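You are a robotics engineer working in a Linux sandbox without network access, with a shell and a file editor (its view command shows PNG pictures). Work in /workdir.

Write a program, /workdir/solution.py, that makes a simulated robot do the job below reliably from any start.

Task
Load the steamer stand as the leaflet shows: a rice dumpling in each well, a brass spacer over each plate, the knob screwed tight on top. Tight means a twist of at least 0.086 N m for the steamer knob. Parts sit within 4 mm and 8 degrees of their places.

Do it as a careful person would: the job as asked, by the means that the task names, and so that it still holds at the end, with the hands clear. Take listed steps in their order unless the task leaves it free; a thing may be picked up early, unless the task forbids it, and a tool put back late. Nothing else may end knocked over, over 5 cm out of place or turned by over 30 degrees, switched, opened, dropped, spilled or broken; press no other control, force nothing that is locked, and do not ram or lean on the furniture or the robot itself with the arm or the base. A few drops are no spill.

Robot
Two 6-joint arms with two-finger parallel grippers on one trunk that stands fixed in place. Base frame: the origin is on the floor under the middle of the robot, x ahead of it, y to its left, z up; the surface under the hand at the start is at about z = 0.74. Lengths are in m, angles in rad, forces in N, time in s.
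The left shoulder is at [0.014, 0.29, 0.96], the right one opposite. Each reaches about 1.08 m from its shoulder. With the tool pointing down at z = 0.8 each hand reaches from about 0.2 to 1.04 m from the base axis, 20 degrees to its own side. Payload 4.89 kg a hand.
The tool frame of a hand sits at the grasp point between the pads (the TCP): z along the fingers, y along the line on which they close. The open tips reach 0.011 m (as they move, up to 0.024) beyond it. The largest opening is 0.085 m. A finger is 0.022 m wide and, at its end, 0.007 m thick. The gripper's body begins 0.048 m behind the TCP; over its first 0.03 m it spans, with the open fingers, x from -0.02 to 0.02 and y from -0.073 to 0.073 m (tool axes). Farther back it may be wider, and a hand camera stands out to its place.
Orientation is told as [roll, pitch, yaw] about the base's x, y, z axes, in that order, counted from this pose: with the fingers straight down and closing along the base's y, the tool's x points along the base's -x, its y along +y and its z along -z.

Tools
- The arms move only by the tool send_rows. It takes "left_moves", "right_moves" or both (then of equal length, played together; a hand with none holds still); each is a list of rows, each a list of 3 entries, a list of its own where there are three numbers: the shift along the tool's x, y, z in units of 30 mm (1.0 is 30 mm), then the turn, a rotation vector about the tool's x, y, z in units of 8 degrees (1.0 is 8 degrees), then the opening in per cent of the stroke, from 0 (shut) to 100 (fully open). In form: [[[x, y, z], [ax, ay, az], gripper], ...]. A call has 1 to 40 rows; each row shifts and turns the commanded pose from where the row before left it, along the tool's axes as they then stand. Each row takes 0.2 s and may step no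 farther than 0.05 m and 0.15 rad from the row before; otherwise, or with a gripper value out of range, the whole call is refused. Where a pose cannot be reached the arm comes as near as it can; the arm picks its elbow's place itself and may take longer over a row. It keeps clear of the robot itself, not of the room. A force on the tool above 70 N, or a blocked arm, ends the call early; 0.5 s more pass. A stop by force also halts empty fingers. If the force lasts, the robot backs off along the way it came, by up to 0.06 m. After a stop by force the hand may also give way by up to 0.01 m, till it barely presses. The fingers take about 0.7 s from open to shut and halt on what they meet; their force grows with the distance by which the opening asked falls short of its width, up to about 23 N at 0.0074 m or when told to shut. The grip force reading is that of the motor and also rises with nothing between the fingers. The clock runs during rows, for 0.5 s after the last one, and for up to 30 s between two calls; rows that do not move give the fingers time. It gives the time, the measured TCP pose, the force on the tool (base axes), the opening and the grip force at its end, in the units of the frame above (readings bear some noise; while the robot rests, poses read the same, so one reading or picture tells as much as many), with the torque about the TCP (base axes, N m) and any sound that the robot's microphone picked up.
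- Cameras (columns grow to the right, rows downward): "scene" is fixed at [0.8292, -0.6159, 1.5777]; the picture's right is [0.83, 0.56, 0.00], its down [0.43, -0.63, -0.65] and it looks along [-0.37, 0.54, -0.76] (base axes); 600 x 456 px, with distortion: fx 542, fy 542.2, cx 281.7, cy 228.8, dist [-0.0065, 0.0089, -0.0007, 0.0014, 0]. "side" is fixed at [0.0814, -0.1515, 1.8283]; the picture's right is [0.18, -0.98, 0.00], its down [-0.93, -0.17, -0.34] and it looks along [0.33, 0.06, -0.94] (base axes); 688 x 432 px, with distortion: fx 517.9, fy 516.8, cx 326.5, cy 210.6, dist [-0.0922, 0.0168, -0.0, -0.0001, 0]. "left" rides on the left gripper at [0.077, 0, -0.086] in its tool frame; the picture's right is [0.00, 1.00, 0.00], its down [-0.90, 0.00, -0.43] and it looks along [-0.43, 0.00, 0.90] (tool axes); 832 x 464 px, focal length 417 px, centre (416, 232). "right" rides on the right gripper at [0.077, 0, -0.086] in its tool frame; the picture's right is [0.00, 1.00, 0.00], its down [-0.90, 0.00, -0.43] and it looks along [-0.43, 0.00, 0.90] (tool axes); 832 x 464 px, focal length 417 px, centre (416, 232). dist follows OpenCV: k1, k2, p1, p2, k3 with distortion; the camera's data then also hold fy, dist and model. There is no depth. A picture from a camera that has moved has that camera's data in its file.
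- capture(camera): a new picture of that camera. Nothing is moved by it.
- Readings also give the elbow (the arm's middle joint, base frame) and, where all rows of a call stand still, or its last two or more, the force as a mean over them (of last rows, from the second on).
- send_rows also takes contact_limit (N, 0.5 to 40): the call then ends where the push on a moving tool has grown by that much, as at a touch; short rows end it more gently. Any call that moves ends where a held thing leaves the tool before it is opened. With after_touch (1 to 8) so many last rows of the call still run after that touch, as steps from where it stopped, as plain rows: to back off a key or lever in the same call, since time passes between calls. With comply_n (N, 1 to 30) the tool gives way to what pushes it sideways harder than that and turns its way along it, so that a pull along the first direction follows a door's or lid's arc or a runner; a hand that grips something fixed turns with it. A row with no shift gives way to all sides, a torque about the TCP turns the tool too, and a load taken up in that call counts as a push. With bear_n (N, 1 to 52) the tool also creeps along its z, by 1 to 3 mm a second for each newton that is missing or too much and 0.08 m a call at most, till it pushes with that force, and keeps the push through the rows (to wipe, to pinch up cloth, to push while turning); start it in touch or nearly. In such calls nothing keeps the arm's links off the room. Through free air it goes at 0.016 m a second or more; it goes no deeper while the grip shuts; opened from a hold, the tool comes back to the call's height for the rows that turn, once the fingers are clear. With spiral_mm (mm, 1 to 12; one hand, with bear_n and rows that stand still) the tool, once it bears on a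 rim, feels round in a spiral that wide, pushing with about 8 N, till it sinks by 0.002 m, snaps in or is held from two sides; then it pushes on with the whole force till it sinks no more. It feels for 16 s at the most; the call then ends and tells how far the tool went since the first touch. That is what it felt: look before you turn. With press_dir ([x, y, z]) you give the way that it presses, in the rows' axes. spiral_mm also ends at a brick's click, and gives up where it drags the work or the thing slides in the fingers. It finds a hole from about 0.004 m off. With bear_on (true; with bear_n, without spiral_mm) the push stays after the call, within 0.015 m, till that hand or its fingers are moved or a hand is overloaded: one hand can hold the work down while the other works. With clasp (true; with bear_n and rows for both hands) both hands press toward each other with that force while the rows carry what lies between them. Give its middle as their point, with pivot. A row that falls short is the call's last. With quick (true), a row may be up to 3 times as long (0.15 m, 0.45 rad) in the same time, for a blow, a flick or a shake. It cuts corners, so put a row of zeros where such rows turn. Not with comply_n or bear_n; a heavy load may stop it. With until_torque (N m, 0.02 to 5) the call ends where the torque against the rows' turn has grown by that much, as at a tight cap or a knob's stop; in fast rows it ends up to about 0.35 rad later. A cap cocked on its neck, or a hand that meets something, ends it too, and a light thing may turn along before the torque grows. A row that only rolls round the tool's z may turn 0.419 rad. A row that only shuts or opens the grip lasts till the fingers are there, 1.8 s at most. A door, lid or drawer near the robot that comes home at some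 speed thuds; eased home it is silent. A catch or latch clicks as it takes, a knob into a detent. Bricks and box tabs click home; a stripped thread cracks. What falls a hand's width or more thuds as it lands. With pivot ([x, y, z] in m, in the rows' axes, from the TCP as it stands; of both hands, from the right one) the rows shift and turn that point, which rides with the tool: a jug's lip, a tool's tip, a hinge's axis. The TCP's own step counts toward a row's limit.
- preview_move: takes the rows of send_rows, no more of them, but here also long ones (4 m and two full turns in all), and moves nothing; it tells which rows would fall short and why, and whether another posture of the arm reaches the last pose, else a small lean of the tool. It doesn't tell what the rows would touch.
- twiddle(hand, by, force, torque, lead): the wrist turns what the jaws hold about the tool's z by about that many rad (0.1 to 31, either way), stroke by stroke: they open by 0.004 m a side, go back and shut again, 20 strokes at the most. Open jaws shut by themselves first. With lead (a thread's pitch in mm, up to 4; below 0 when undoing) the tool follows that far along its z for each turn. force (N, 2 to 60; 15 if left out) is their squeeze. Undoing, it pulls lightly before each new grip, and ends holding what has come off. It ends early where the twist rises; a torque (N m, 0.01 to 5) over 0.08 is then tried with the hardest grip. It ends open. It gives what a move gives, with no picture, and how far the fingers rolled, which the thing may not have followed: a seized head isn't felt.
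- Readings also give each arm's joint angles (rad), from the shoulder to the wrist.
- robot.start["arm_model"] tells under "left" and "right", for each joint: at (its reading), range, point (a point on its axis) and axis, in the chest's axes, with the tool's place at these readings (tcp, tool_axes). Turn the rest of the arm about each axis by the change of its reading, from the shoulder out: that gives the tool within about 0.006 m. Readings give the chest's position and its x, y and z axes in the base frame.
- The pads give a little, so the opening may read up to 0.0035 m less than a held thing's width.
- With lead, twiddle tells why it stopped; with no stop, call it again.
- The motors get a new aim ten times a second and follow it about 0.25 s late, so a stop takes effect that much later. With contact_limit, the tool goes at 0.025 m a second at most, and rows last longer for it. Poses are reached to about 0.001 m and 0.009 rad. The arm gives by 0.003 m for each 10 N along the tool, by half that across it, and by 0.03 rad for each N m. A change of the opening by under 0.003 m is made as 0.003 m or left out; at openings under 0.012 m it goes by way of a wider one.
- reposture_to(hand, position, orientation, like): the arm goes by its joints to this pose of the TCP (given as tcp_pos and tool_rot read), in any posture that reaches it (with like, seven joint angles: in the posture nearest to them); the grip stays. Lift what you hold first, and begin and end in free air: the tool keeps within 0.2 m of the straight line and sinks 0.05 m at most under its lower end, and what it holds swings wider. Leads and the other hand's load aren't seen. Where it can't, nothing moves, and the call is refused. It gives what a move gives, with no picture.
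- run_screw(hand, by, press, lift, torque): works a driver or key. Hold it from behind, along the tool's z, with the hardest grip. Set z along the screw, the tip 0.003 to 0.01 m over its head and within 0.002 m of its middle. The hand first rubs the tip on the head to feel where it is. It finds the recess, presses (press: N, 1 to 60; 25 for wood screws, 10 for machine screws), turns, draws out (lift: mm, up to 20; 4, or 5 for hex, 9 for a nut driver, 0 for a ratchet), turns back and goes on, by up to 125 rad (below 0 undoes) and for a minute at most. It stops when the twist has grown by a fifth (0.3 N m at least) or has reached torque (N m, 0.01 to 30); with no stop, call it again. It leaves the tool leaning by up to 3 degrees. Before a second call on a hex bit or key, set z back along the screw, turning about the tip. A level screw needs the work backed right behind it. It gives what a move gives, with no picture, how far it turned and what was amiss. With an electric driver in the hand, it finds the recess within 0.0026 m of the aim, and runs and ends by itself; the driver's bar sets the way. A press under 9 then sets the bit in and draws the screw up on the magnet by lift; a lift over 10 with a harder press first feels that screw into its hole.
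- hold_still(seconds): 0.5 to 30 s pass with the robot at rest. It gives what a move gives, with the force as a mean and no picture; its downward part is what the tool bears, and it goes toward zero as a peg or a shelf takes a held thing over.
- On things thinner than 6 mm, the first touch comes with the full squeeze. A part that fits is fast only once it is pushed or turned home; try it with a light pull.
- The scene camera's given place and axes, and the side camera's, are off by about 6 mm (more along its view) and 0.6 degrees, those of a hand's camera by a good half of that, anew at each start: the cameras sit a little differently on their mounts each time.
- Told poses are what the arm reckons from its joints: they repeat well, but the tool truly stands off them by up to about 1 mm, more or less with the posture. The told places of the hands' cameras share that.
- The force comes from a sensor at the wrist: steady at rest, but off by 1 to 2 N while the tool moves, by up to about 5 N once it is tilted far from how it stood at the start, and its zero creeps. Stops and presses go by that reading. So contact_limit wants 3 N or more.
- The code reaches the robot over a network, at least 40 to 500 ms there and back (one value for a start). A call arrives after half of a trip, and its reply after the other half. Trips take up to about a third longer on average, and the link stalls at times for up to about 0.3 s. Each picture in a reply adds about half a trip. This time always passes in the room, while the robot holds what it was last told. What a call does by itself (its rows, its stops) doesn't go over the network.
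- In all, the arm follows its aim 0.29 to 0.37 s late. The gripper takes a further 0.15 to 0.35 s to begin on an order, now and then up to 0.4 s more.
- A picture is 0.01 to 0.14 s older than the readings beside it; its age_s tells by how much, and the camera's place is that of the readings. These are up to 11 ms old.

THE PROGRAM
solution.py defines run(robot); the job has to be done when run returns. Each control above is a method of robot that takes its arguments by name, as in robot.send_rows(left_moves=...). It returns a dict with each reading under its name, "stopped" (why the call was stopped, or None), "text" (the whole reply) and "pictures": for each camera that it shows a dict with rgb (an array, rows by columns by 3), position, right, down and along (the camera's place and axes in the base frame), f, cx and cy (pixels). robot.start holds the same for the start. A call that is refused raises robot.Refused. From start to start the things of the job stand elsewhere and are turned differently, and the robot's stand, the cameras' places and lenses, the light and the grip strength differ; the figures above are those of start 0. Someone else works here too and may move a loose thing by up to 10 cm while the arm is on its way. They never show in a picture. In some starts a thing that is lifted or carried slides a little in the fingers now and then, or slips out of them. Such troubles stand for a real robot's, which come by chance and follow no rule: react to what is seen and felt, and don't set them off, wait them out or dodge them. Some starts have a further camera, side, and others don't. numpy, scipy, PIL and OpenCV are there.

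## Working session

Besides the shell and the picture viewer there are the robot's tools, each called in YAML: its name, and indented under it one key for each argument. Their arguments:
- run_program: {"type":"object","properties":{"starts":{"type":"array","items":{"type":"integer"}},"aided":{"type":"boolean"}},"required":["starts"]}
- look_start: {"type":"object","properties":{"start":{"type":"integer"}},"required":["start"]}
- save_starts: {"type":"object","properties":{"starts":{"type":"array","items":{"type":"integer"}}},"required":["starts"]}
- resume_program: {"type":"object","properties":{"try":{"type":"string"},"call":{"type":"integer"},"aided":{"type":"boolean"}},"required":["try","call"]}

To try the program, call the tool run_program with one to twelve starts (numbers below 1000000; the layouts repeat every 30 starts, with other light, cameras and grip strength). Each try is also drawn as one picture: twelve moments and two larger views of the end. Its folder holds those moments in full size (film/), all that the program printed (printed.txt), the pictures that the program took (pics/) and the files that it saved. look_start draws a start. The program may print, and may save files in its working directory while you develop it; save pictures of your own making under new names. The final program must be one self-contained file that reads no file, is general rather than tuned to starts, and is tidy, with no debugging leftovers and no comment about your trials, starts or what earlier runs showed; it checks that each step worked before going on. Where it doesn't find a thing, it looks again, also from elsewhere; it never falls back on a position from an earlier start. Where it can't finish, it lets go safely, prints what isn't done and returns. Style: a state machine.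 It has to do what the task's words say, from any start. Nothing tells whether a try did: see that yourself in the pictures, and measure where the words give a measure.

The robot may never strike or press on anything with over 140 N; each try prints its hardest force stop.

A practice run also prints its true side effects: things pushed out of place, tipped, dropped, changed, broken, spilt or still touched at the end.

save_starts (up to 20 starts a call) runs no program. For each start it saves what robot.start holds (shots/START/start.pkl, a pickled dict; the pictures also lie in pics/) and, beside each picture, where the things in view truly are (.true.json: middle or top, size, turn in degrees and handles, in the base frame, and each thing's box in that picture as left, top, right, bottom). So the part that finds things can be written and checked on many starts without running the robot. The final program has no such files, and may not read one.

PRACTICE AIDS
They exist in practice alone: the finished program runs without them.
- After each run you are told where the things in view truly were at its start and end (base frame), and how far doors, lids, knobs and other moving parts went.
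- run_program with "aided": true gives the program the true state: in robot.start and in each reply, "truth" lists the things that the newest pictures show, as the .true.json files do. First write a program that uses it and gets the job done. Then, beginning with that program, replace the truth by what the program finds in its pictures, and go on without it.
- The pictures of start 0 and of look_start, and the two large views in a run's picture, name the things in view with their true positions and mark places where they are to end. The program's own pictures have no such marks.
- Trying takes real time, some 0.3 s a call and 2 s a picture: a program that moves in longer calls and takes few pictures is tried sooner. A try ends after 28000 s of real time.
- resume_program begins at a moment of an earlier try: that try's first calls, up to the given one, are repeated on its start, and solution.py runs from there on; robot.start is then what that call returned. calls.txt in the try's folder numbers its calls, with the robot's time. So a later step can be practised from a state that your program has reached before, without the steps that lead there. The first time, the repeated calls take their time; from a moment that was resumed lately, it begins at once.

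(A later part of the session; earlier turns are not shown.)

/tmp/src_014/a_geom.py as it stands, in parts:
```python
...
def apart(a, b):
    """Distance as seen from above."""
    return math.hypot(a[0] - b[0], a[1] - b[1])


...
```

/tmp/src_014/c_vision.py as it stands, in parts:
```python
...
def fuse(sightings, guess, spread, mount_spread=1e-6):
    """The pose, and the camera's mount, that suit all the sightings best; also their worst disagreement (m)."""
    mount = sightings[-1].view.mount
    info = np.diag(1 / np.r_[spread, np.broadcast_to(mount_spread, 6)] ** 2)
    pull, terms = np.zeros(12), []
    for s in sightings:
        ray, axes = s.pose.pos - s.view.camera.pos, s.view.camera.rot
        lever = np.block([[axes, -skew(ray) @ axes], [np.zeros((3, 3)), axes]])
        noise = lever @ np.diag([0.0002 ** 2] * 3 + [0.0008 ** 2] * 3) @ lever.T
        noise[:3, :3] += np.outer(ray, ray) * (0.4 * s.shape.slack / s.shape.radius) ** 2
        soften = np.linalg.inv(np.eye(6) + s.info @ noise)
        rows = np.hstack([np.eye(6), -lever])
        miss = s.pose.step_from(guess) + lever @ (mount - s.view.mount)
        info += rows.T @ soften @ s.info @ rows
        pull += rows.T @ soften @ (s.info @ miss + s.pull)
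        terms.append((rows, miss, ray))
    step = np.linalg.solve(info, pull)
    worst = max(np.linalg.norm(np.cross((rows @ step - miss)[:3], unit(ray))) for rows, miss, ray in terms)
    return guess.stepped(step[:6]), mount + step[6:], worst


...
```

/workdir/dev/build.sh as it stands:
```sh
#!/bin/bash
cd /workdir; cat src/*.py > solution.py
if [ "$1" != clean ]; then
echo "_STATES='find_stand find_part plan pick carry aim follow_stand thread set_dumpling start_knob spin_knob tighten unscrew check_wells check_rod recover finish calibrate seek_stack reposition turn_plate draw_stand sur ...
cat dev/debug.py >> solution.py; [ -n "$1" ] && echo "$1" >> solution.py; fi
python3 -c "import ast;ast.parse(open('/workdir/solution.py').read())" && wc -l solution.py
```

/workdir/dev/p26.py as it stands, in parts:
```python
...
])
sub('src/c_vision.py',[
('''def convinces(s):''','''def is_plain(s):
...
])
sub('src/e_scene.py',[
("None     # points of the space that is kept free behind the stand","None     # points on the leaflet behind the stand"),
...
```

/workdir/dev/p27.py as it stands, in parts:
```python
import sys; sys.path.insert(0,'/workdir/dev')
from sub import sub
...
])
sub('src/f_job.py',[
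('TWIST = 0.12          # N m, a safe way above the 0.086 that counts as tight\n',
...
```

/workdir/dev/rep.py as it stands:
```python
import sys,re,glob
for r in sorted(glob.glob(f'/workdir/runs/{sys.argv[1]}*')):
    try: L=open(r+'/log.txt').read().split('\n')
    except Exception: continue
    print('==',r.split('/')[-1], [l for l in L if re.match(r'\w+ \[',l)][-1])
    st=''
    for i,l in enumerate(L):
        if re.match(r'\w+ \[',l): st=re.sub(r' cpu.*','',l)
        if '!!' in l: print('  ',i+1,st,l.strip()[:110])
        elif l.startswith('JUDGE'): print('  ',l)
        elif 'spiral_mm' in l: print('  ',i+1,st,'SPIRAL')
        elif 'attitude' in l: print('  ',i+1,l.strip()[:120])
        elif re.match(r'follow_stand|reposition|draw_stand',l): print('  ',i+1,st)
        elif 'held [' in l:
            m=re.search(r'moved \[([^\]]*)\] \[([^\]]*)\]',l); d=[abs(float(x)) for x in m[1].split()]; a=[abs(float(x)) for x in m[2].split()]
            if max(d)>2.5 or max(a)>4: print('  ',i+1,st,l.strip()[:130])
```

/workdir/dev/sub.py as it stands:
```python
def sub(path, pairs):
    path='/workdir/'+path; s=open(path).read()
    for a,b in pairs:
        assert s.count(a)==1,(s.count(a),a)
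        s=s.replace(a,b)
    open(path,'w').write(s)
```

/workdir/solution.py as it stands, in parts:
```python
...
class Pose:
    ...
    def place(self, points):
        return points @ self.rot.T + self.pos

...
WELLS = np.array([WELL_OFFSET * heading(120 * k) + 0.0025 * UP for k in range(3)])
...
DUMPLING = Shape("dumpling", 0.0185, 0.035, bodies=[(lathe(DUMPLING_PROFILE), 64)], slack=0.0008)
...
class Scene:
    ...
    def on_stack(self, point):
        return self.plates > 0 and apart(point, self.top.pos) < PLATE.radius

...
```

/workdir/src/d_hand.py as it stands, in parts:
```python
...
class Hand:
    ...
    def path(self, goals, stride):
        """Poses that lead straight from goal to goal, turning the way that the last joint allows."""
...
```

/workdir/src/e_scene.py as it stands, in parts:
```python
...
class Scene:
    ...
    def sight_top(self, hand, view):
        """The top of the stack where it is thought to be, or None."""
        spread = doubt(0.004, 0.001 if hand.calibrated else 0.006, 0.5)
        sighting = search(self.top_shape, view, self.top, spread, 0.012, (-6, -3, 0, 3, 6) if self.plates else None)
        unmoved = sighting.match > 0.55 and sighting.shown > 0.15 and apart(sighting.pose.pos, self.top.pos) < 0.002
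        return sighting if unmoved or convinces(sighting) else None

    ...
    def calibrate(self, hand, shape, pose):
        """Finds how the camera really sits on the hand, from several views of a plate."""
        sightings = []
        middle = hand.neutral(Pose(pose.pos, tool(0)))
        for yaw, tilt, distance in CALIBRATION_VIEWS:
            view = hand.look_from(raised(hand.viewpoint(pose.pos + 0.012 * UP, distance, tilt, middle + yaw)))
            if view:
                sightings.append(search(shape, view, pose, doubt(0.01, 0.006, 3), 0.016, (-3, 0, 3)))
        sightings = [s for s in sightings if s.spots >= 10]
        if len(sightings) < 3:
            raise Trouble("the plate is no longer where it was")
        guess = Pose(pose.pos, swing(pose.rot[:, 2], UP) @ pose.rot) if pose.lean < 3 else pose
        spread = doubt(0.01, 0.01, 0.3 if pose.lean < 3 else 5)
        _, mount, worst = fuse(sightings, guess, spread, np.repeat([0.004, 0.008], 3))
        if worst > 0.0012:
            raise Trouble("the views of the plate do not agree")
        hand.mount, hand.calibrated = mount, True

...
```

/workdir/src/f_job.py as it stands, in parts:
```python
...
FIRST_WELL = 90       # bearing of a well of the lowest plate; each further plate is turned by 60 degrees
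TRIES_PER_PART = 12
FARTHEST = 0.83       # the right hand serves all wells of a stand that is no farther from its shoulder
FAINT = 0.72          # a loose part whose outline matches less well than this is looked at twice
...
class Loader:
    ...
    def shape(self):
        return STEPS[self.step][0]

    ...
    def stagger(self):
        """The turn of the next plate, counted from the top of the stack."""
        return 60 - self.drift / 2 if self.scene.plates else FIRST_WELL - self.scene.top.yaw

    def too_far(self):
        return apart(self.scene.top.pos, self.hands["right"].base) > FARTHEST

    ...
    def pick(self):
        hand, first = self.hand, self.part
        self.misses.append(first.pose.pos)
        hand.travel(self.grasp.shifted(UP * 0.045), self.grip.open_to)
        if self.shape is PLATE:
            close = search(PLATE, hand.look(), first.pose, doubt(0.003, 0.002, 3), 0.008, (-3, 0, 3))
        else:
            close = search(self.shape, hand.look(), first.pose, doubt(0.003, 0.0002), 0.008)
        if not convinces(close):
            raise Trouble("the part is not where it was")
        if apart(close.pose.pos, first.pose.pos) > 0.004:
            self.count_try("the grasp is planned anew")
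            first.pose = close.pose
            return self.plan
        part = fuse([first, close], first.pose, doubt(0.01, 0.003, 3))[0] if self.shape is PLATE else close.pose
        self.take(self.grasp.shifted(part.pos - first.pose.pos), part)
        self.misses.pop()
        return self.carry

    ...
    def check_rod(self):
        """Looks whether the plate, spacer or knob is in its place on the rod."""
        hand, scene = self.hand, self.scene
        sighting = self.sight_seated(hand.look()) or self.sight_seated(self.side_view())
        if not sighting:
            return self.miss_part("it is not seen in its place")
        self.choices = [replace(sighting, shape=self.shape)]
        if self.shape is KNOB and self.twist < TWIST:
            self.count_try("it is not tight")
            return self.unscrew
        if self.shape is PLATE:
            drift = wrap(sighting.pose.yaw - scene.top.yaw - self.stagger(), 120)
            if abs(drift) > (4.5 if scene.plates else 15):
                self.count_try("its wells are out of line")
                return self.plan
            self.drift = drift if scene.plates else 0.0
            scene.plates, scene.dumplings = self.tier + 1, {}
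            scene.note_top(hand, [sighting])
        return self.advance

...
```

```bash
cd /workdir; cat > /tmp/e.py <<'E'
import sys; sys.path.insert(0,'/workdir/dev')
from sub import sub
sub('src/c_vision.py',[
("""        noise[:3, :3] += np.outer(ray, ray) * (0.4 * s.shape.slack / s.shape.radius) ** 2
""","""        noise[:3, :3] += np.outer(ray, ray) * (0.4 * s.shape.slack / s.shape.radius) ** 2
        noise[3:, 3:] += np.diag(np.radians([0.3, 0.3, 0.15]) ** 2)
""")])
sub('src/e_scene.py',[
("np.repeat([0.004, 0.008], 3)","np.repeat([0.004, 0.006], 3)"),
("apart(sighting.pose.pos, self.top.pos) < 0.002","apart(sighting.pose.pos, self.top.pos) < 0.004"),
])
sub('src/f_job.py',[
("""        \"\"\"The turn of the next plate, counted from the top of the stack.\"\"\"
        return 60 - self.drift / 2 if self.scene.plates else FIRST_WELL - self.scene.top.yaw
""","""        \"\"\"The turn of the next plate, counted from the top of the stack.\"\"\"
        if not self.scene.plates:
            return FIRST_WELL - self.scene.top.yaw
        return 60 - self.drift / 2 + (KNOB_DRAG if self.tier == 2 else 0)
"""),
("""TRIES_PER_PART = 12
""","""KNOB_DRAG = 1.5       # degrees by which the knob takes the top plate along as it comes tight
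TRIES_PER_PART = 12
"""),
("(4.5 if scene.plates else 15)","(3 if scene.plates else 15)"),
("""            first.pose = close.pose
            return self.plan
""","""            first.pose, self.choices = close.pose, [first]
            self.misses.pop()
            return self.plan
"""),
])
E
python3 /tmp/e.py; grep -v "look\|preview" runs/034_start8/log.txt | awk '/^set_dumpling \[dumpling of tier 3\] t=752/{p=1} p{n++; if(n<45)print}' | cut -c1-190
```

```text
set_dumpling [dumpling of tier 3] t=752.7 call=512 cpu=83
    #513 t=754.3 r [383.6 187.6 916.9] w=34.3 g=0.2 Fz=1.4 {'stopped': 'stopped in row 2 (right hand): the held thing left the tool'}
  !! Trouble stopped in row 2 (right hand): the held thing left the tool; the commanded pose is now the measured one
recover [dumpling of tier 3] t=754.3 call=513 cpu=83
    #514 still g=0.1 T=0.01 
    #515 still g=0.1 T=0.03 
    #516 still g=0.1 T=0.03 
    #517 still g=0.1 T=0.02 
    #518 still g=0.0 T=0.02 
    #519 still g=0.1 T=0.03 
      fit dumpling m=0.41 sh=0.77 sp=0 p=[378.2 188.1 882.5] lean=1.0 err=[-5.5  0.1 36. ] tilt=0 no
    #521 t=763.3 r [383.5 187.6 916.9] w=47.5 g=0.0 Fz=1.1 
    #523 t=765.2 r [383.1 187.6 961.2] w=47.5 g=0.1 Fz=0.3 
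find_part [dumpling of tier 3] t=765.2 call=523 cpu=83
strays [dumpling of tier 3] t=765.2 call=523 cpu=83
    #525 t=767.0 r [387.7 160.7 976.4] w=85.2 g=0.1 Fz=0.6 
      fit plate m=0.89 sh=1.00 sp=18 p=[383.6 145.7 844.3] lean=0.7 err=[-0.6  0.8  0.3] tilt=0 dyaw=-1.7 OK
      top [383.5 145.8 844.2] yaw=-151.7 err=[-0.6  0.8  0.2] tilt=0 dyaw=-1.7
      detect dumpling 1.00@0.346,0.125 0.89@0.385,0.190
      fallen dumpling 0.81@0.385,0.187 0.72@0.347,0.125
inspect [dumpling of tier 3] t=767.0 call=526 cpu=96
    #532 t=783.5 r [332.7 159.3 929.5] w=85.2 g=0.0 Fz=-0.2 
    #535 t=788.3 r [428.9 146.9 928. ] w=85.2 g=0.0 Fz=1.5 
    #538 t=791.7 r [445.5 204.8 928.3] w=85.2 g=0.0 Fz=2.0 
      attitude m=0.69 lean=2 az=-7 at [383.2 187.5 860.8] err=[-0.6 -0.5  1.3] tilt=0
reposition [dumpling of tier 3] t=791.7 call=539 cpu=98
    #541 t=801.8 r [384.5 187.6 924.5] w=47.3 g=0.1 Fz=1.5 
    #542 t=802.8 r [384.8 188.1 908.4] w=47.3 g=0.0 Fz=1.7 
    #543 t=804.9 r [384.8 188.  878.9] w=47.3 g=0.1 Fz=1.5 contact_limit=3.5 
    #544 t=806.1 r [384.8 188.  879. ] w=35.5 g=0.5 Fz=1.3 
    #545 still g=0.7 T=0.03 
    #546 still g=0.6 T=0.03 
    #547 still g=0.1 T=0.03 
    #548 still g=0.4 T=0.04 
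    #549 still g=0.3 T=0.03 
    #550 t=813.5 r [384.7 188.  879. ] w=41.5 g=0.1 Fz=1.5 
    #551 t=815.0 r [384.7 188.1 879.1] w=34.8 g=0.1 Fz=1.3 
    #552 still g=0.6 T=0.03 
    #553 still g=0.7 T=0.03 
    #554 still g=0.3 T=0.03 
    #555 still g=0.1 T=0.03 
    #556 still g=0.9 T=0.03 
    #557 t=824.5 r [364.9 -11.8 791.9] w=34.8 g=0.5 Fz=0.7 
    #558 t=826.3 r [365.1 -11.8 777.3] w=34.8 g=0.5 Fz=0.7 contact_limit=3 
```

```bash
cd /workdir; cat > /tmp/e.py <<'E'
import sys; sys.path.insert(0,'/workdir/dev')
from sub import sub
sub('src/f_job.py',[
("""        self.misses.pop()
        if pose.lean > 20 or scene.on_stack(pose.pos):
""","""        self.misses.pop()
        in_well = any(apart(pose.pos, well) < 0.003 for well in scene.top.place(WELLS))
        if self.shape is DUMPLING and pose.lean < 5 and in_well:
            return self.check_wells
        if pose.lean > 20 or scene.on_stack(pose.pos):
""")])
E
python3 /tmp/e.py; dev/build.sh; cp solution.py dev/sol_035.py
```

```text
2008 solution.py
```

run_program:
  starts: [18,19,20,21,22,24]
  aided: true

```text
start 18: the program ran to its end; ended at 832 s after 486 calls; force stops 0; side effects: none; picture: runs/035_start18/film.png
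truly, at the start (base frame, m): steamer stand middle [0.487, -0.006, 0.819], turned -99.0 degrees; steamer plate middle [0.417, 0.352, 0.762], turned -90.0 degrees; rice dumpling middle [0.446, -0.128, 0.761], turned 17.0 degrees; rice dumpling middle [0.443, -0.233, 0.761], turned -94.0 degrees; rice dumpling middle [0.464, -0.323, 0.761], turned -14.0 degrees; brass spacer middle [0.392, -0.141, 0.753], turned 90.0 degrees; steamer plate middle [0.418, 0.182, 0.762], turned -70.0 degrees; rice dumpling middle [0.539, -0.153, 0.761], turned 90.0 degrees; rice dumpling middle [0.539, -0.225, 0.761], turned 127.0 degrees; rice dumpling middle [0.539, -0.297, 0.761], turned 164.0 degrees; brass spacer middle [0.36, -0.179, 0.753], turned -76.0 degrees; steamer plate middle [0.607, 0.208, 0.762], turned 176.0 degrees; rice dumpling middle [0.632, -0.155, 0.761], turned 90.0 degrees; rice dumpling middle [0.608, -0.225, 0.761], turned 127.0 degrees; rice dumpling middle [0.608, -0.297, 0.761], turned 164.0 degrees; brass spacer middle [0.392, -0.249, 0.753], turned 90.0 degrees
truly, at the end (base frame, m): steamer stand middle [0.487, -0.007, 0.819], turned -99.0 degrees; steamer plate middle [0.487, -0.008, 0.812], turned 172.0 degrees; rice dumpling middle [0.52, -0.032, 0.864], turned -30.0 degrees; rice dumpling middle [0.447, -0.026, 0.864], turned -72.0 degrees; rice dumpling middle [0.491, 0.034, 0.864], turned 139.0 degrees; steamer plate middle [0.486, -0.008, 0.858], turned -126.0 degrees; rice dumpling middle [0.48, -0.05, 0.818], turned 132.0 degrees; rice dumpling middle [0.493, 0.035, 0.772], turned 38.0 degrees; steamer plate middle [0.487, -0.008, 0.766], turned 112.0 degrees; rice dumpling middle [0.453, 0.019, 0.818], turned 72.0 degrees; brass spacer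 middle [0.486, -0.008, 0.881], turned 154.0 degrees; steamer knob middle [0.487, -0.007, 0.904], turned -5.0 degrees; folded red t-shirt middle [0.512, -0.619, 0.771], turned -89.0 degrees; folded teal t-shirt middle [0.515, -0.615, 0.75], turned -91.0 degrees; blue napkin middle [0.693, 0.569, 0.754], its own corners [[0.714, 0.599, 0.741], [0.768, 0.547, 0.742], [0.74, 0.517, 0.749], [0.601, 0.651, 0.741]], 33% lying open; steamer plate board middle [0.5, 0.268, 0.744], turned -90.0 degrees
plate of tier 1: done
dumpling of tier 1: done
spacer of tier 1: done
plate of tier 2: done
dumpling of tier 2: done
spacer of tier 2: done
plate of tier 3: done
dumpling of tier 3: done
spacer of tier 3: done
knob: done
The steamer stand is loaded; the knob was tightened with 0.16 N m.

start 19: the program ran to its end; ended at 1011 s after 497 calls; force stops 0; side effects: none; picture: runs/035_start19/film.png
truly, at the start (base frame, m): steamer stand middle [0.456, 0.144, 0.819], turned 92.0 degrees; steamer plate middle [0.42, 0.497, 0.762], turned -87.0 degrees; rice dumpling middle [0.45, 0.015, 0.761], turned -28.0 degrees; rice dumpling middle [0.471, -0.081, 0.761], turned 139.0 degrees; rice dumpling middle [0.454, -0.16, 0.761], turned -10.0 degrees; brass spacer middle [0.357, -0.075, 0.753], turned 78.0 degrees; steamer plate middle [0.428, 0.327, 0.762], turned -67.0 degrees; rice dumpling middle [0.523, 0.004, 0.761], turned 102.0 degrees; rice dumpling middle [0.538, -0.067, 0.761], turned 139.0 degrees; rice dumpling middle [0.553, -0.137, 0.761], turned 176.0 degrees; brass spacer middle [0.415, -0.078, 0.753], turned -143.0 degrees; steamer plate middle [0.585, 0.419, 0.762], turned -47.0 degrees; rice dumpling middle [0.591, 0.018, 0.761],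 turned 102.0 degrees; rice dumpling middle [0.606, -0.053, 0.761], turned 139.0 degrees; rice dumpling middle [0.643, -0.119, 0.761], turned -134.0 degrees; brass spacer middle [0.337, 0.031, 0.749], turned -154.0 degrees
truly, at the end (base frame, m): steamer stand middle [0.458, 0.145, 0.819], turned 96.0 degrees; steamer plate middle [0.458, 0.146, 0.812], turned -178.0 degrees; rice dumpling middle [0.494, 0.123, 0.864], turned -129.0 degrees; rice dumpling middle [0.421, 0.165, 0.818], turned 111.0 degrees; rice dumpling middle [0.459, 0.187, 0.864], turned 38.0 degrees; steamer plate middle [0.458, 0.146, 0.858], turned -122.0 degrees; rice dumpling middle [0.422, 0.123, 0.772], turned 116.0 degrees; rice dumpling middle [0.46, 0.103, 0.818], turned -131.0 degrees; steamer plate middle [0.458, 0.146, 0.766], turned -118.0 degrees; rice dumpling middle [0.457, 0.189, 0.772], turned 55.0 degrees; rice dumpling middle [0.421, 0.126, 0.864], turned -92.0 degrees; brass spacer middle [0.458, 0.146, 0.881], turned 167.0 degrees; steamer knob middle [0.458, 0.145, 0.904], turned 11.0 degrees; folded red t-shirt middle [0.512, -0.469, 0.771], turned -89.0 degrees; folded teal t-shirt middle [0.515, -0.465, 0.75], turned -91.0 degrees; steamer plate board middle [0.506, 0.415, 0.744], turned -87.0 degrees
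plate of tier 1: done
dumpling of tier 1: the part is not where it was
dumpling of tier 1: done
spacer of tier 1: done
plate of tier 2: done
dumpling of tier 2: done
spacer of tier 2: done
plate of tier 3: done
dumpling of tier 3: done
spacer of tier 3: done
knob: done
The steamer stand is loaded; the knob was tightened with 0.19 N m.

start 20: the program ran to its end; ended at 1021 s after 577 calls; force stops 0; side effects: none; picture: runs/035_start20/film.png
truly, at the start (base frame, m): steamer stand middle [0.458, 0.004, 0.819], turned -93.0 degrees; steamer plate middle [0.365, 0.356, 0.762], turned -92.0 degrees; rice dumpling middle [0.386, -0.155, 0.761], turned 163.0 degrees; rice dumpling middle [0.395, -0.226, 0.761], turned 123.0 degrees; rice dumpling middle [0.401, -0.323, 0.761], turned 91.0 degrees; brass spacer middle [0.324, -0.136, 0.753], turned 86.0 degrees; steamer plate middle [0.36, 0.186, 0.762], turned -72.0 degrees; rice dumpling middle [0.469, -0.159, 0.761], turned 86.0 degrees; rice dumpling middle [0.464, -0.231, 0.761], turned 123.0 degrees; rice dumpling middle [0.458, -0.303, 0.761], turned 160.0 degrees; brass spacer middle [0.307, -0.174, 0.753], turned 87.0 degrees; steamer plate middle [0.525, 0.267, 0.762], turned -52.0 degrees; rice dumpling middle [0.538, -0.164, 0.761], turned 86.0 degrees; rice dumpling middle [0.533, -0.236, 0.761], turned 123.0 degrees; rice dumpling middle [0.527, -0.308, 0.761], turned 160.0 degrees; brass spacer middle [0.309, -0.215, 0.753], turned 95.0 degrees
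truly, at the end (base frame, m): steamer stand middle [0.457, 0.002, 0.819], turned -94.0 degrees; steamer plate middle [0.458, 0.002, 0.858], turned 121.0 degrees; rice dumpling middle [0.495, -0.018, 0.864], turned 36.0 degrees; rice dumpling middle [0.422, -0.021, 0.772], turned 144.0 degrees; rice dumpling middle [0.457, 0.045, 0.864], turned -104.0 degrees; brass spacer middle [0.458, 0.002, 0.881], turned 120.0 degrees; steamer plate middle [0.458, 0.001, 0.766], turned -120.0 degrees; rice dumpling middle [0.458, -0.041, 0.818], turned 134.0 degrees; rice dumpling middle [0.457, 0.045, 0.772], turned 40.0 degrees; rice dumpling middle [0.495, -0.02, 0.772], turned -68.0 degrees; steamer plate middle [0.458, 0.002, 0.812], turned -61.0 degrees; rice dumpling middle [0.421, 0.023, 0.818], turned 64.0 degrees; rice dumpling middle [0.421, -0.02, 0.864], turned 141.0 degrees; rice dumpling middle [0.495, 0.023, 0.818], turned -168.0 degrees; steamer knob middle [0.457, 0.002, 0.904], turned -59.0 degrees; folded red t-shirt middle [0.462, -0.619, 0.771], turned -89.0 degrees
plate of tier 1: done
dumpling of tier 1: stopped in row 21 (right hand): the held thing left the tool; the commanded pose is now the measured one
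dumpling of tier 1: done
spacer of tier 1: done
plate of tier 2: stopped in row 5 (left hand): the held thing left the tool; the commanded pose is now the measured one
plate of tier 2: it is not seen in its place
plate of tier 2: done
dumpling of tier 2: done
spacer of tier 2: done
plate of tier 3: done
dumpling of tier 3: it is first set on a free spot of the tray
dumpling of tier 3: stopped in row 6 (right hand): the held thing left the tool; the commanded pose is now the measured one
dumpling of tier 3: done
spacer of tier 3: done
knob: done
The steamer stand is loaded; the knob was tightened with 0.19 N m.

start 21: the program ran to its end; ended at 1152 s after 599 calls; force stops 0; side effects: none; picture: runs/035_start21/film.png
truly, at the start (base frame, m): steamer stand middle [0.374, 0.057, 0.819], turned 126.0 degrees; steamer plate middle [0.31, 0.422, 0.762], turned -94.0 degrees; rice dumpling middle [0.37, -0.103, 0.761], turned 90.0 degrees; rice dumpling middle [0.37, -0.175, 0.761], turned 127.0 degrees; rice dumpling middle [0.37, -0.247, 0.761], turned 164.0 degrees; brass spacer middle [0.292, -0.091, 0.753], turned 90.0 degrees; steamer plate middle [0.298, 0.252, 0.762], turned -74.0 degrees; rice dumpling middle [0.431, -0.075, 0.761], turned 158.0 degrees; rice dumpling middle [0.433, -0.181, 0.761], turned 115.0 degrees; rice dumpling middle [0.439, -0.247, 0.761], turned 164.0 degrees; brass spacer middle [0.292, -0.145, 0.753], turned 90.0 degrees; steamer plate middle [0.504, 0.415, 0.762], turned -177.0 degrees; rice dumpling middle [0.535, -0.102, 0.761], turned 80.0 degrees; rice dumpling middle [0.508, -0.175, 0.761], turned 127.0 degrees; rice dumpling middle [0.508, -0.247, 0.761], turned 164.0 degrees; brass spacer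 middle [0.279, -0.192, 0.753], turned -67.0 degrees
truly, at the end (base frame, m): steamer stand middle [0.375, 0.056, 0.819], turned 125.0 degrees; steamer plate middle [0.374, 0.055, 0.858], turned 126.0 degrees; rice dumpling middle [0.414, 0.039, 0.864], turned 103.0 degrees; rice dumpling middle [0.41, 0.08, 0.818], turned -161.0 degrees; steamer plate middle [0.375, 0.056, 0.812], turned -176.0 degrees; rice dumpling middle [0.344, 0.035, 0.865], turned 115.0 degrees; rice dumpling middle [0.336, 0.075, 0.818], turned 99.0 degrees; rice dumpling middle [0.374, 0.099, 0.772], turned 92.0 degrees; steamer plate middle [0.375, 0.055, 0.766], turned 124.0 degrees; rice dumpling middle [0.37, 0.098, 0.864], turned 154.0 degrees; rice dumpling middle [0.414, 0.036, 0.772], turned -128.0 degrees; rice dumpling middle [0.378, 0.013, 0.818], turned -125.0 degrees; brass spacer middle [0.374, 0.055, 0.881], turned 100.0 degrees; steamer knob middle [0.375, 0.056, 0.904], turned 170.0 degrees; folded red t-shirt middle [0.412, -0.569, 0.771], turned -89.0 degrees; folded teal t-shirt middle [0.415, -0.564, 0.75], turned -91.0 degrees
plate of tier 1: done
dumpling of tier 1: the fingers do not hold the part
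dumpling of tier 1: it is off the middle of its well
dumpling of tier 1: done
spacer of tier 1: done
plate of tier 2: done
dumpling of tier 2: done
spacer of tier 2: done
plate of tier 3: the part does not go down to its place
plate of tier 3: done
dumpling of tier 3: it is first set on a free spot of the tray
dumpling of tier 3: done
spacer of tier 3: done
knob: done
The steamer stand is loaded; the knob was tightened with 0.17 N m.

start 22: the program ran to its end; ended at 1085 s after 513 calls; force stops 0; side effects: none; picture: runs/035_start22/film.png
truly, at the start (base frame, m): steamer stand middle [0.453, 0.048, 0.819], turned -77.0 degrees; steamer plate middle [0.324, 0.424, 0.762], turned -88.0 degrees; rice dumpling middle [0.37, -0.103, 0.761], turned 90.0 degrees; rice dumpling middle [0.37, -0.175, 0.761], turned 127.0 degrees; rice dumpling middle [0.361, -0.267, 0.761], turned 104.0 degrees; brass spacer middle [0.283, -0.145, 0.753], turned -119.0 degrees; steamer plate middle [0.331, 0.254, 0.762], turned -68.0 degrees; rice dumpling middle [0.449, -0.072, 0.761], turned 34.0 degrees; rice dumpling middle [0.439, -0.175, 0.761], turned 127.0 degrees; rice dumpling middle [0.439, -0.247, 0.761], turned 164.0 degrees; brass spacer middle [0.293, -0.186, 0.753], turned -108.0 degrees; steamer plate middle [0.489, 0.345, 0.762], turned -48.0 degrees; rice dumpling middle [0.508, -0.103, 0.761], turned 90.0 degrees; rice dumpling middle [0.508, -0.175, 0.761], turned 127.0 degrees; rice dumpling middle [0.518, -0.28, 0.762], turned 61.0 degrees; brass spacer middle [0.233, -0.155, 0.749], turned -82.0 degrees
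truly, at the end (base frame, m): steamer stand middle [0.456, 0.045, 0.819], turned -78.0 degrees; steamer plate middle [0.456, 0.045, 0.858], turned 126.0 degrees; rice dumpling middle [0.452, 0.088, 0.772], turned 30.0 degrees; rice dumpling middle [0.452, 0.087, 0.864], turned 111.0 degrees; steamer plate middle [0.456, 0.045, 0.812], turned -172.0 degrees; rice dumpling middle [0.416, 0.06, 0.818], turned 104.0 degrees; steamer plate middle [0.456, 0.045, 0.766], turned -114.0 degrees; rice dumpling middle [0.422, 0.019, 0.864], turned 97.0 degrees; folded red t-shirt middle [0.412, -0.569, 0.771], turned -89.0 degrees; folded teal t-shirt middle [0.415, -0.565, 0.75], turned -91.0 degrees; blue napkin middle [0.593, 0.619, 0.754], its own corners [[0.614, 0.649, 0.741], [0.668, 0.597, 0.742], [0.64, 0.567, 0.749], [0.501, 0.701, 0.741]], 33% lying open; steamer plate board middle [0.409, 0.342, 0.744], turned -88.0 degrees
plate of tier 1: done
dumpling of tier 1: the part is not where it was
dumpling of tier 1: done
spacer of tier 1: done
plate of tier 2: done
dumpling of tier 2: done
spacer of tier 2: done
plate of tier 3: done
dumpling of tier 3: stopped in row 1 (right hand): the held thing left the tool; the commanded pose is now the measured one
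dumpling of tier 3: stopped in row 1 (right hand): the held thing left the tool; the commanded pose is now the measured one
dumpling of tier 3: done
spacer of tier 3: done
knob: it is first set on a free spot of the tray
knob: done
The steamer stand is loaded; the knob was tightened with 0.17 N m.

start 24: the program ran to its end; ended at 939 s after 480 calls; force stops 0; side effects: none; picture: runs/035_start24/film.png
truly, at the start (base frame, m): steamer stand middle [0.522, 0.1, 0.819], turned 98.0 degrees; steamer plate middle [0.368, 0.461, 0.762], turned -88.0 degrees; rice dumpling middle [0.425, -0.033, 0.761], turned -62.0 degrees; rice dumpling middle [0.42, -0.125, 0.761], turned 127.0 degrees; rice dumpling middle [0.426, -0.206, 0.761], turned -10.0 degrees; brass spacer middle [0.311, -0.066, 0.753], turned 88.0 degrees; steamer plate middle [0.373, 0.291, 0.762], turned -68.0 degrees; rice dumpling middle [0.489, -0.053, 0.761], turned 90.0 degrees; rice dumpling middle [0.489, -0.125, 0.761], turned 127.0 degrees; rice dumpling middle [0.489, -0.197, 0.761], turned 164.0 degrees; brass spacer middle [0.28, -0.119, 0.749], turned 25.0 degrees; steamer plate middle [0.533, 0.38, 0.762], turned -48.0 degrees; rice dumpling middle [0.562, -0.026, 0.761], turned 75.0 degrees; rice dumpling middle [0.574, -0.128, 0.761], turned 36.0 degrees; rice dumpling middle [0.558, -0.197, 0.761], turned 164.0 degrees; brass spacer middle [0.342, -0.149, 0.753], turned 90.0 degrees
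truly, at the end (base frame, m): steamer stand middle [0.524, 0.102, 0.819], turned 97.0 degrees; steamer plate middle [0.523, 0.102, 0.858], turned 120.0 degrees; rice dumpling middle [0.524, 0.145, 0.864], turned -71.0 degrees; rice dumpling middle [0.561, 0.122, 0.818], turned 147.0 degrees; rice dumpling middle [0.487, 0.124, 0.818], turned -60.0 degrees; steamer plate middle [0.524, 0.102, 0.812], turned 59.0 degrees; rice dumpling middle [0.523, 0.06, 0.818], turned 130.0 degrees; rice dumpling middle [0.56, 0.08, 0.772], turned -126.0 degrees; rice dumpling middle [0.524, 0.145, 0.772], turned 73.0 degrees; brass spacer middle [0.523, 0.102, 0.881], turned -114.0 degrees; steamer plate middle [0.524, 0.102, 0.766], turned -121.0 degrees; rice dumpling middle [0.56, 0.08, 0.864], turned -5.0 degrees; rice dumpling middle [0.487, 0.081, 0.864], turned 65.0 degrees; rice dumpling middle [0.487, 0.081, 0.772], turned -166.0 degrees; steamer knob middle [0.524, 0.102, 0.904], turned 37.0 degrees; folded red t-shirt middle [0.462, -0.519, 0.771], turned -89.0 degrees
plate of tier 1: done
dumpling of tier 1: done
spacer of tier 1: done
plate of tier 2: done
dumpling of tier 2: done
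spacer of tier 2: done
plate of tier 3: done
dumpling of tier 3: done
spacer of tier 3: done
knob: done
The steamer stand is loaded; the knob was tightened with 0.17 N m.
```

```bash
cd /workdir; python3 - <<'E'
import re
s=open('dev/rep.py').read()
s=s.replace("elif l.startswith('JUDGE'): print('  ',l)","elif l.startswith('JUDGE'): print('  ',l.replace('np.float64','').replace('((','(').replace('), (',' | ').replace('), ',',').replace(', ',','))")
open('dev/rep.py','w').write(s)
E
python3 dev/rep.py 035 | cut -c1-300
```

```text
== 035_start18 finish [knob] t=827.9 call=483 cpu=92
   JUDGE plates [(0.766,0,0 | 0.812,0,0 | 0.858,2,0)] dumplings [(0.9,0 | 0.5,1 | 1.0,0 | 1.1,0 | 1.0,0 | 0.4,0 | 1.1,0 | 0.7,1 | 0.6,1)] spacers [(0.789,1.0,0 | 0.835,1.0,0 | 0.881,1.0,0)]
== 035_start19 finish [knob] t=1005.2 call=494 cpu=84
   162 pick [dumpling of tier 1] t=165.0 call=111 !! Trouble the part is not where it was
   548 thread [plate of tier 3] t=560.0 call=339 SPIRAL
   JUDGE plates [(0.766,0,0 | 0.812,0,0 | 0.858,-4,0)] dumplings [(0.5,0 | 0.5,0 | 0.7,0 | 1.1,0 | 1.1,0 | 0.7,0 | 0.5,0 | 1.6,1 | 0.5,0)] spacers [(0.789,1.0,0 | 0.835,1.0,0 | 0.881,0.0,0)]
== 035_start20 finish [knob] t=1016.1 call=574 cpu=132
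   165 carry [dumpling of tier 1] t=147.9 call=113 !! Trouble stopped in row 21 (right hand): the held thing left the tool; the commanded pose is now the measure
   337 carry [plate of tier 2] t=319.6 call=221 !! Trouble stopped in row 5 (left hand): the held thing left the tool; the commanded pose is now the measured 
   715 attitude m=0.91 lean=41 az=-175 at [333.2  55.  756.7] err=[-0.8  0.8  1.1] tilt=41
   716 reposition [dumpling of tier 3] t=669.2 call=460
   728 reposition [dumpling of tier 3] t=669.2 call=460 !! Trouble stopped in row 6 (right hand): the held thing left the tool; the commanded pose is now the measured
   753 attitude m=0.91 lean=3 az=-111 at [ 526.1 -166.6  758.8] err=[-0.9  0.2  2.3] tilt=0
   JUDGE plates [(0.766,0,0 | 0.812,-1,0 | 0.858,1,0)] dumplings [(1.1,1 | 1.8,1 | 0.3,0 | 0.9,0 | 1.1,0 | 0.4,0 | 0.6,0 | 0.6,0 | 0.6,0)] spacers [(0.789,1.0,0 | 0.835,1.0,0 | 0.881,1.0,0)]
== 035_start21 finish [knob] t=1146.6 call=596 cpu=131
   53 aim [plate of tier 1] t=52.7 call=37 held [22.3 -0.  38.9] moved [ 0.8 -0.2 -5.4] [-0.9 -2.5 -5.3] err=[-0.6  0.5  0.6] tilt=2 dyaw=0.1
   133 aim [dumpling of tier 1] t=133.3 call=90 !! Trouble the fingers do not hold the part
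   611 aim [plate of tier 3] t=620.3 call=387 held [17.7  0.1 35.3] moved [ 1.5 -0.2 -0.2] [ 0.2  0.2 -7.8] err=[-0.3 -0.2 -0. ] tilt=0 dyaw=0.2
   626 thread [plate of tier 3] t=623.1 call=390 !! Trouble the part does not go down to its place
   635 aim [plate of tier 3] t=636.4 call=398 held [21.9  0.1 39.6] moved [-0.6  0.6 -5.9] [-0.   0.2 -0.5] err=[-0.3 -0.7  0.5] tilt=0 dyaw=-0.3
   766 attitude m=0.86 lean=44 az=170 at [ 352.3 -171.8  760.3] err=[ 0.2 -0.3  1.5] tilt=42
   767 reposition [dumpling of tier 3] t=777.8 call=484
   799 attitude m=0.92 lean=2 az=-163 at [ 472.1 -212.3  758.8] err=[ 0.9 -1.4  2.3] tilt=0
   JUDGE plates [(0.766,0,0 | 0.812,0,0 | 0.858,2,0)] dumplings [(0.8,0 | 2.5,3 | 0.9,2 | 0.3,0 | 0.9,0 | 0.6,0 | 1.7,2 | 0.9,0 | 6.7,11)] spacers [(0.789,1.0,0 | 0.835,1.4,0 | 0.881,1.0,0)]
== 035_start22 finish [knob] t=1078.6 call=510 cpu=101
   203 pick [dumpling of tier 1] t=215.2 call=134 !! Trouble the part is not where it was
   324 thread [plate of tier 2] t=352.6 call=204 SPIRAL
   570 carry [dumpling of tier 3] t=627.7 call=355 !! Trouble stopped in row 1 (right hand): the held thing left the tool; the commanded pose is now the measured
   666 carry [dumpling of tier 3] t=718.3 call=413 !! Trouble stopped in row 1 (right hand): the held thing left the tool; the commanded pose is now the measured
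   745 reposition [knob] t=792.4 call=456
   772 attitude m=0.88 lean=1 az=66 at [ 458.5 -210.7  761.1]
   JUDGE plates [(0.766,0,0 | 0.812,2,0 | 0.858,0,0)] dumplings [(0.9,0 | 0.4,0 | 0.7,1 | 0.9,0 | 1.1,1 | 0.5,0 | 0.5,0 | 0.3,0 | 1.1,0)] spacers [(0.789,0.0,0 | 0.835,0.0,0 | 0.881,0.0,0)]
== 035_start24 finish [knob] t=933.9 call=477 cpu=77
   311 thread [plate of tier 2] t=304.6 call=197 SPIRAL
   526 thread [plate of tier 3] t=523.1 call=325 SPIRAL
   JUDGE plates [(0.766,0,0 | 0.812,0,0 | 0.858,1,0)] dumplings [(0.4,0 | 0.9,0 | 0.4,0 | 0.6,0 | 0.6,0 | 0.6,0 | 1.1,0 | 0.8,0 | 0.8,0)] spacers [(0.789,1.4,0 | 0.835,1.0,0 | 0.881,1.0,0)]
```

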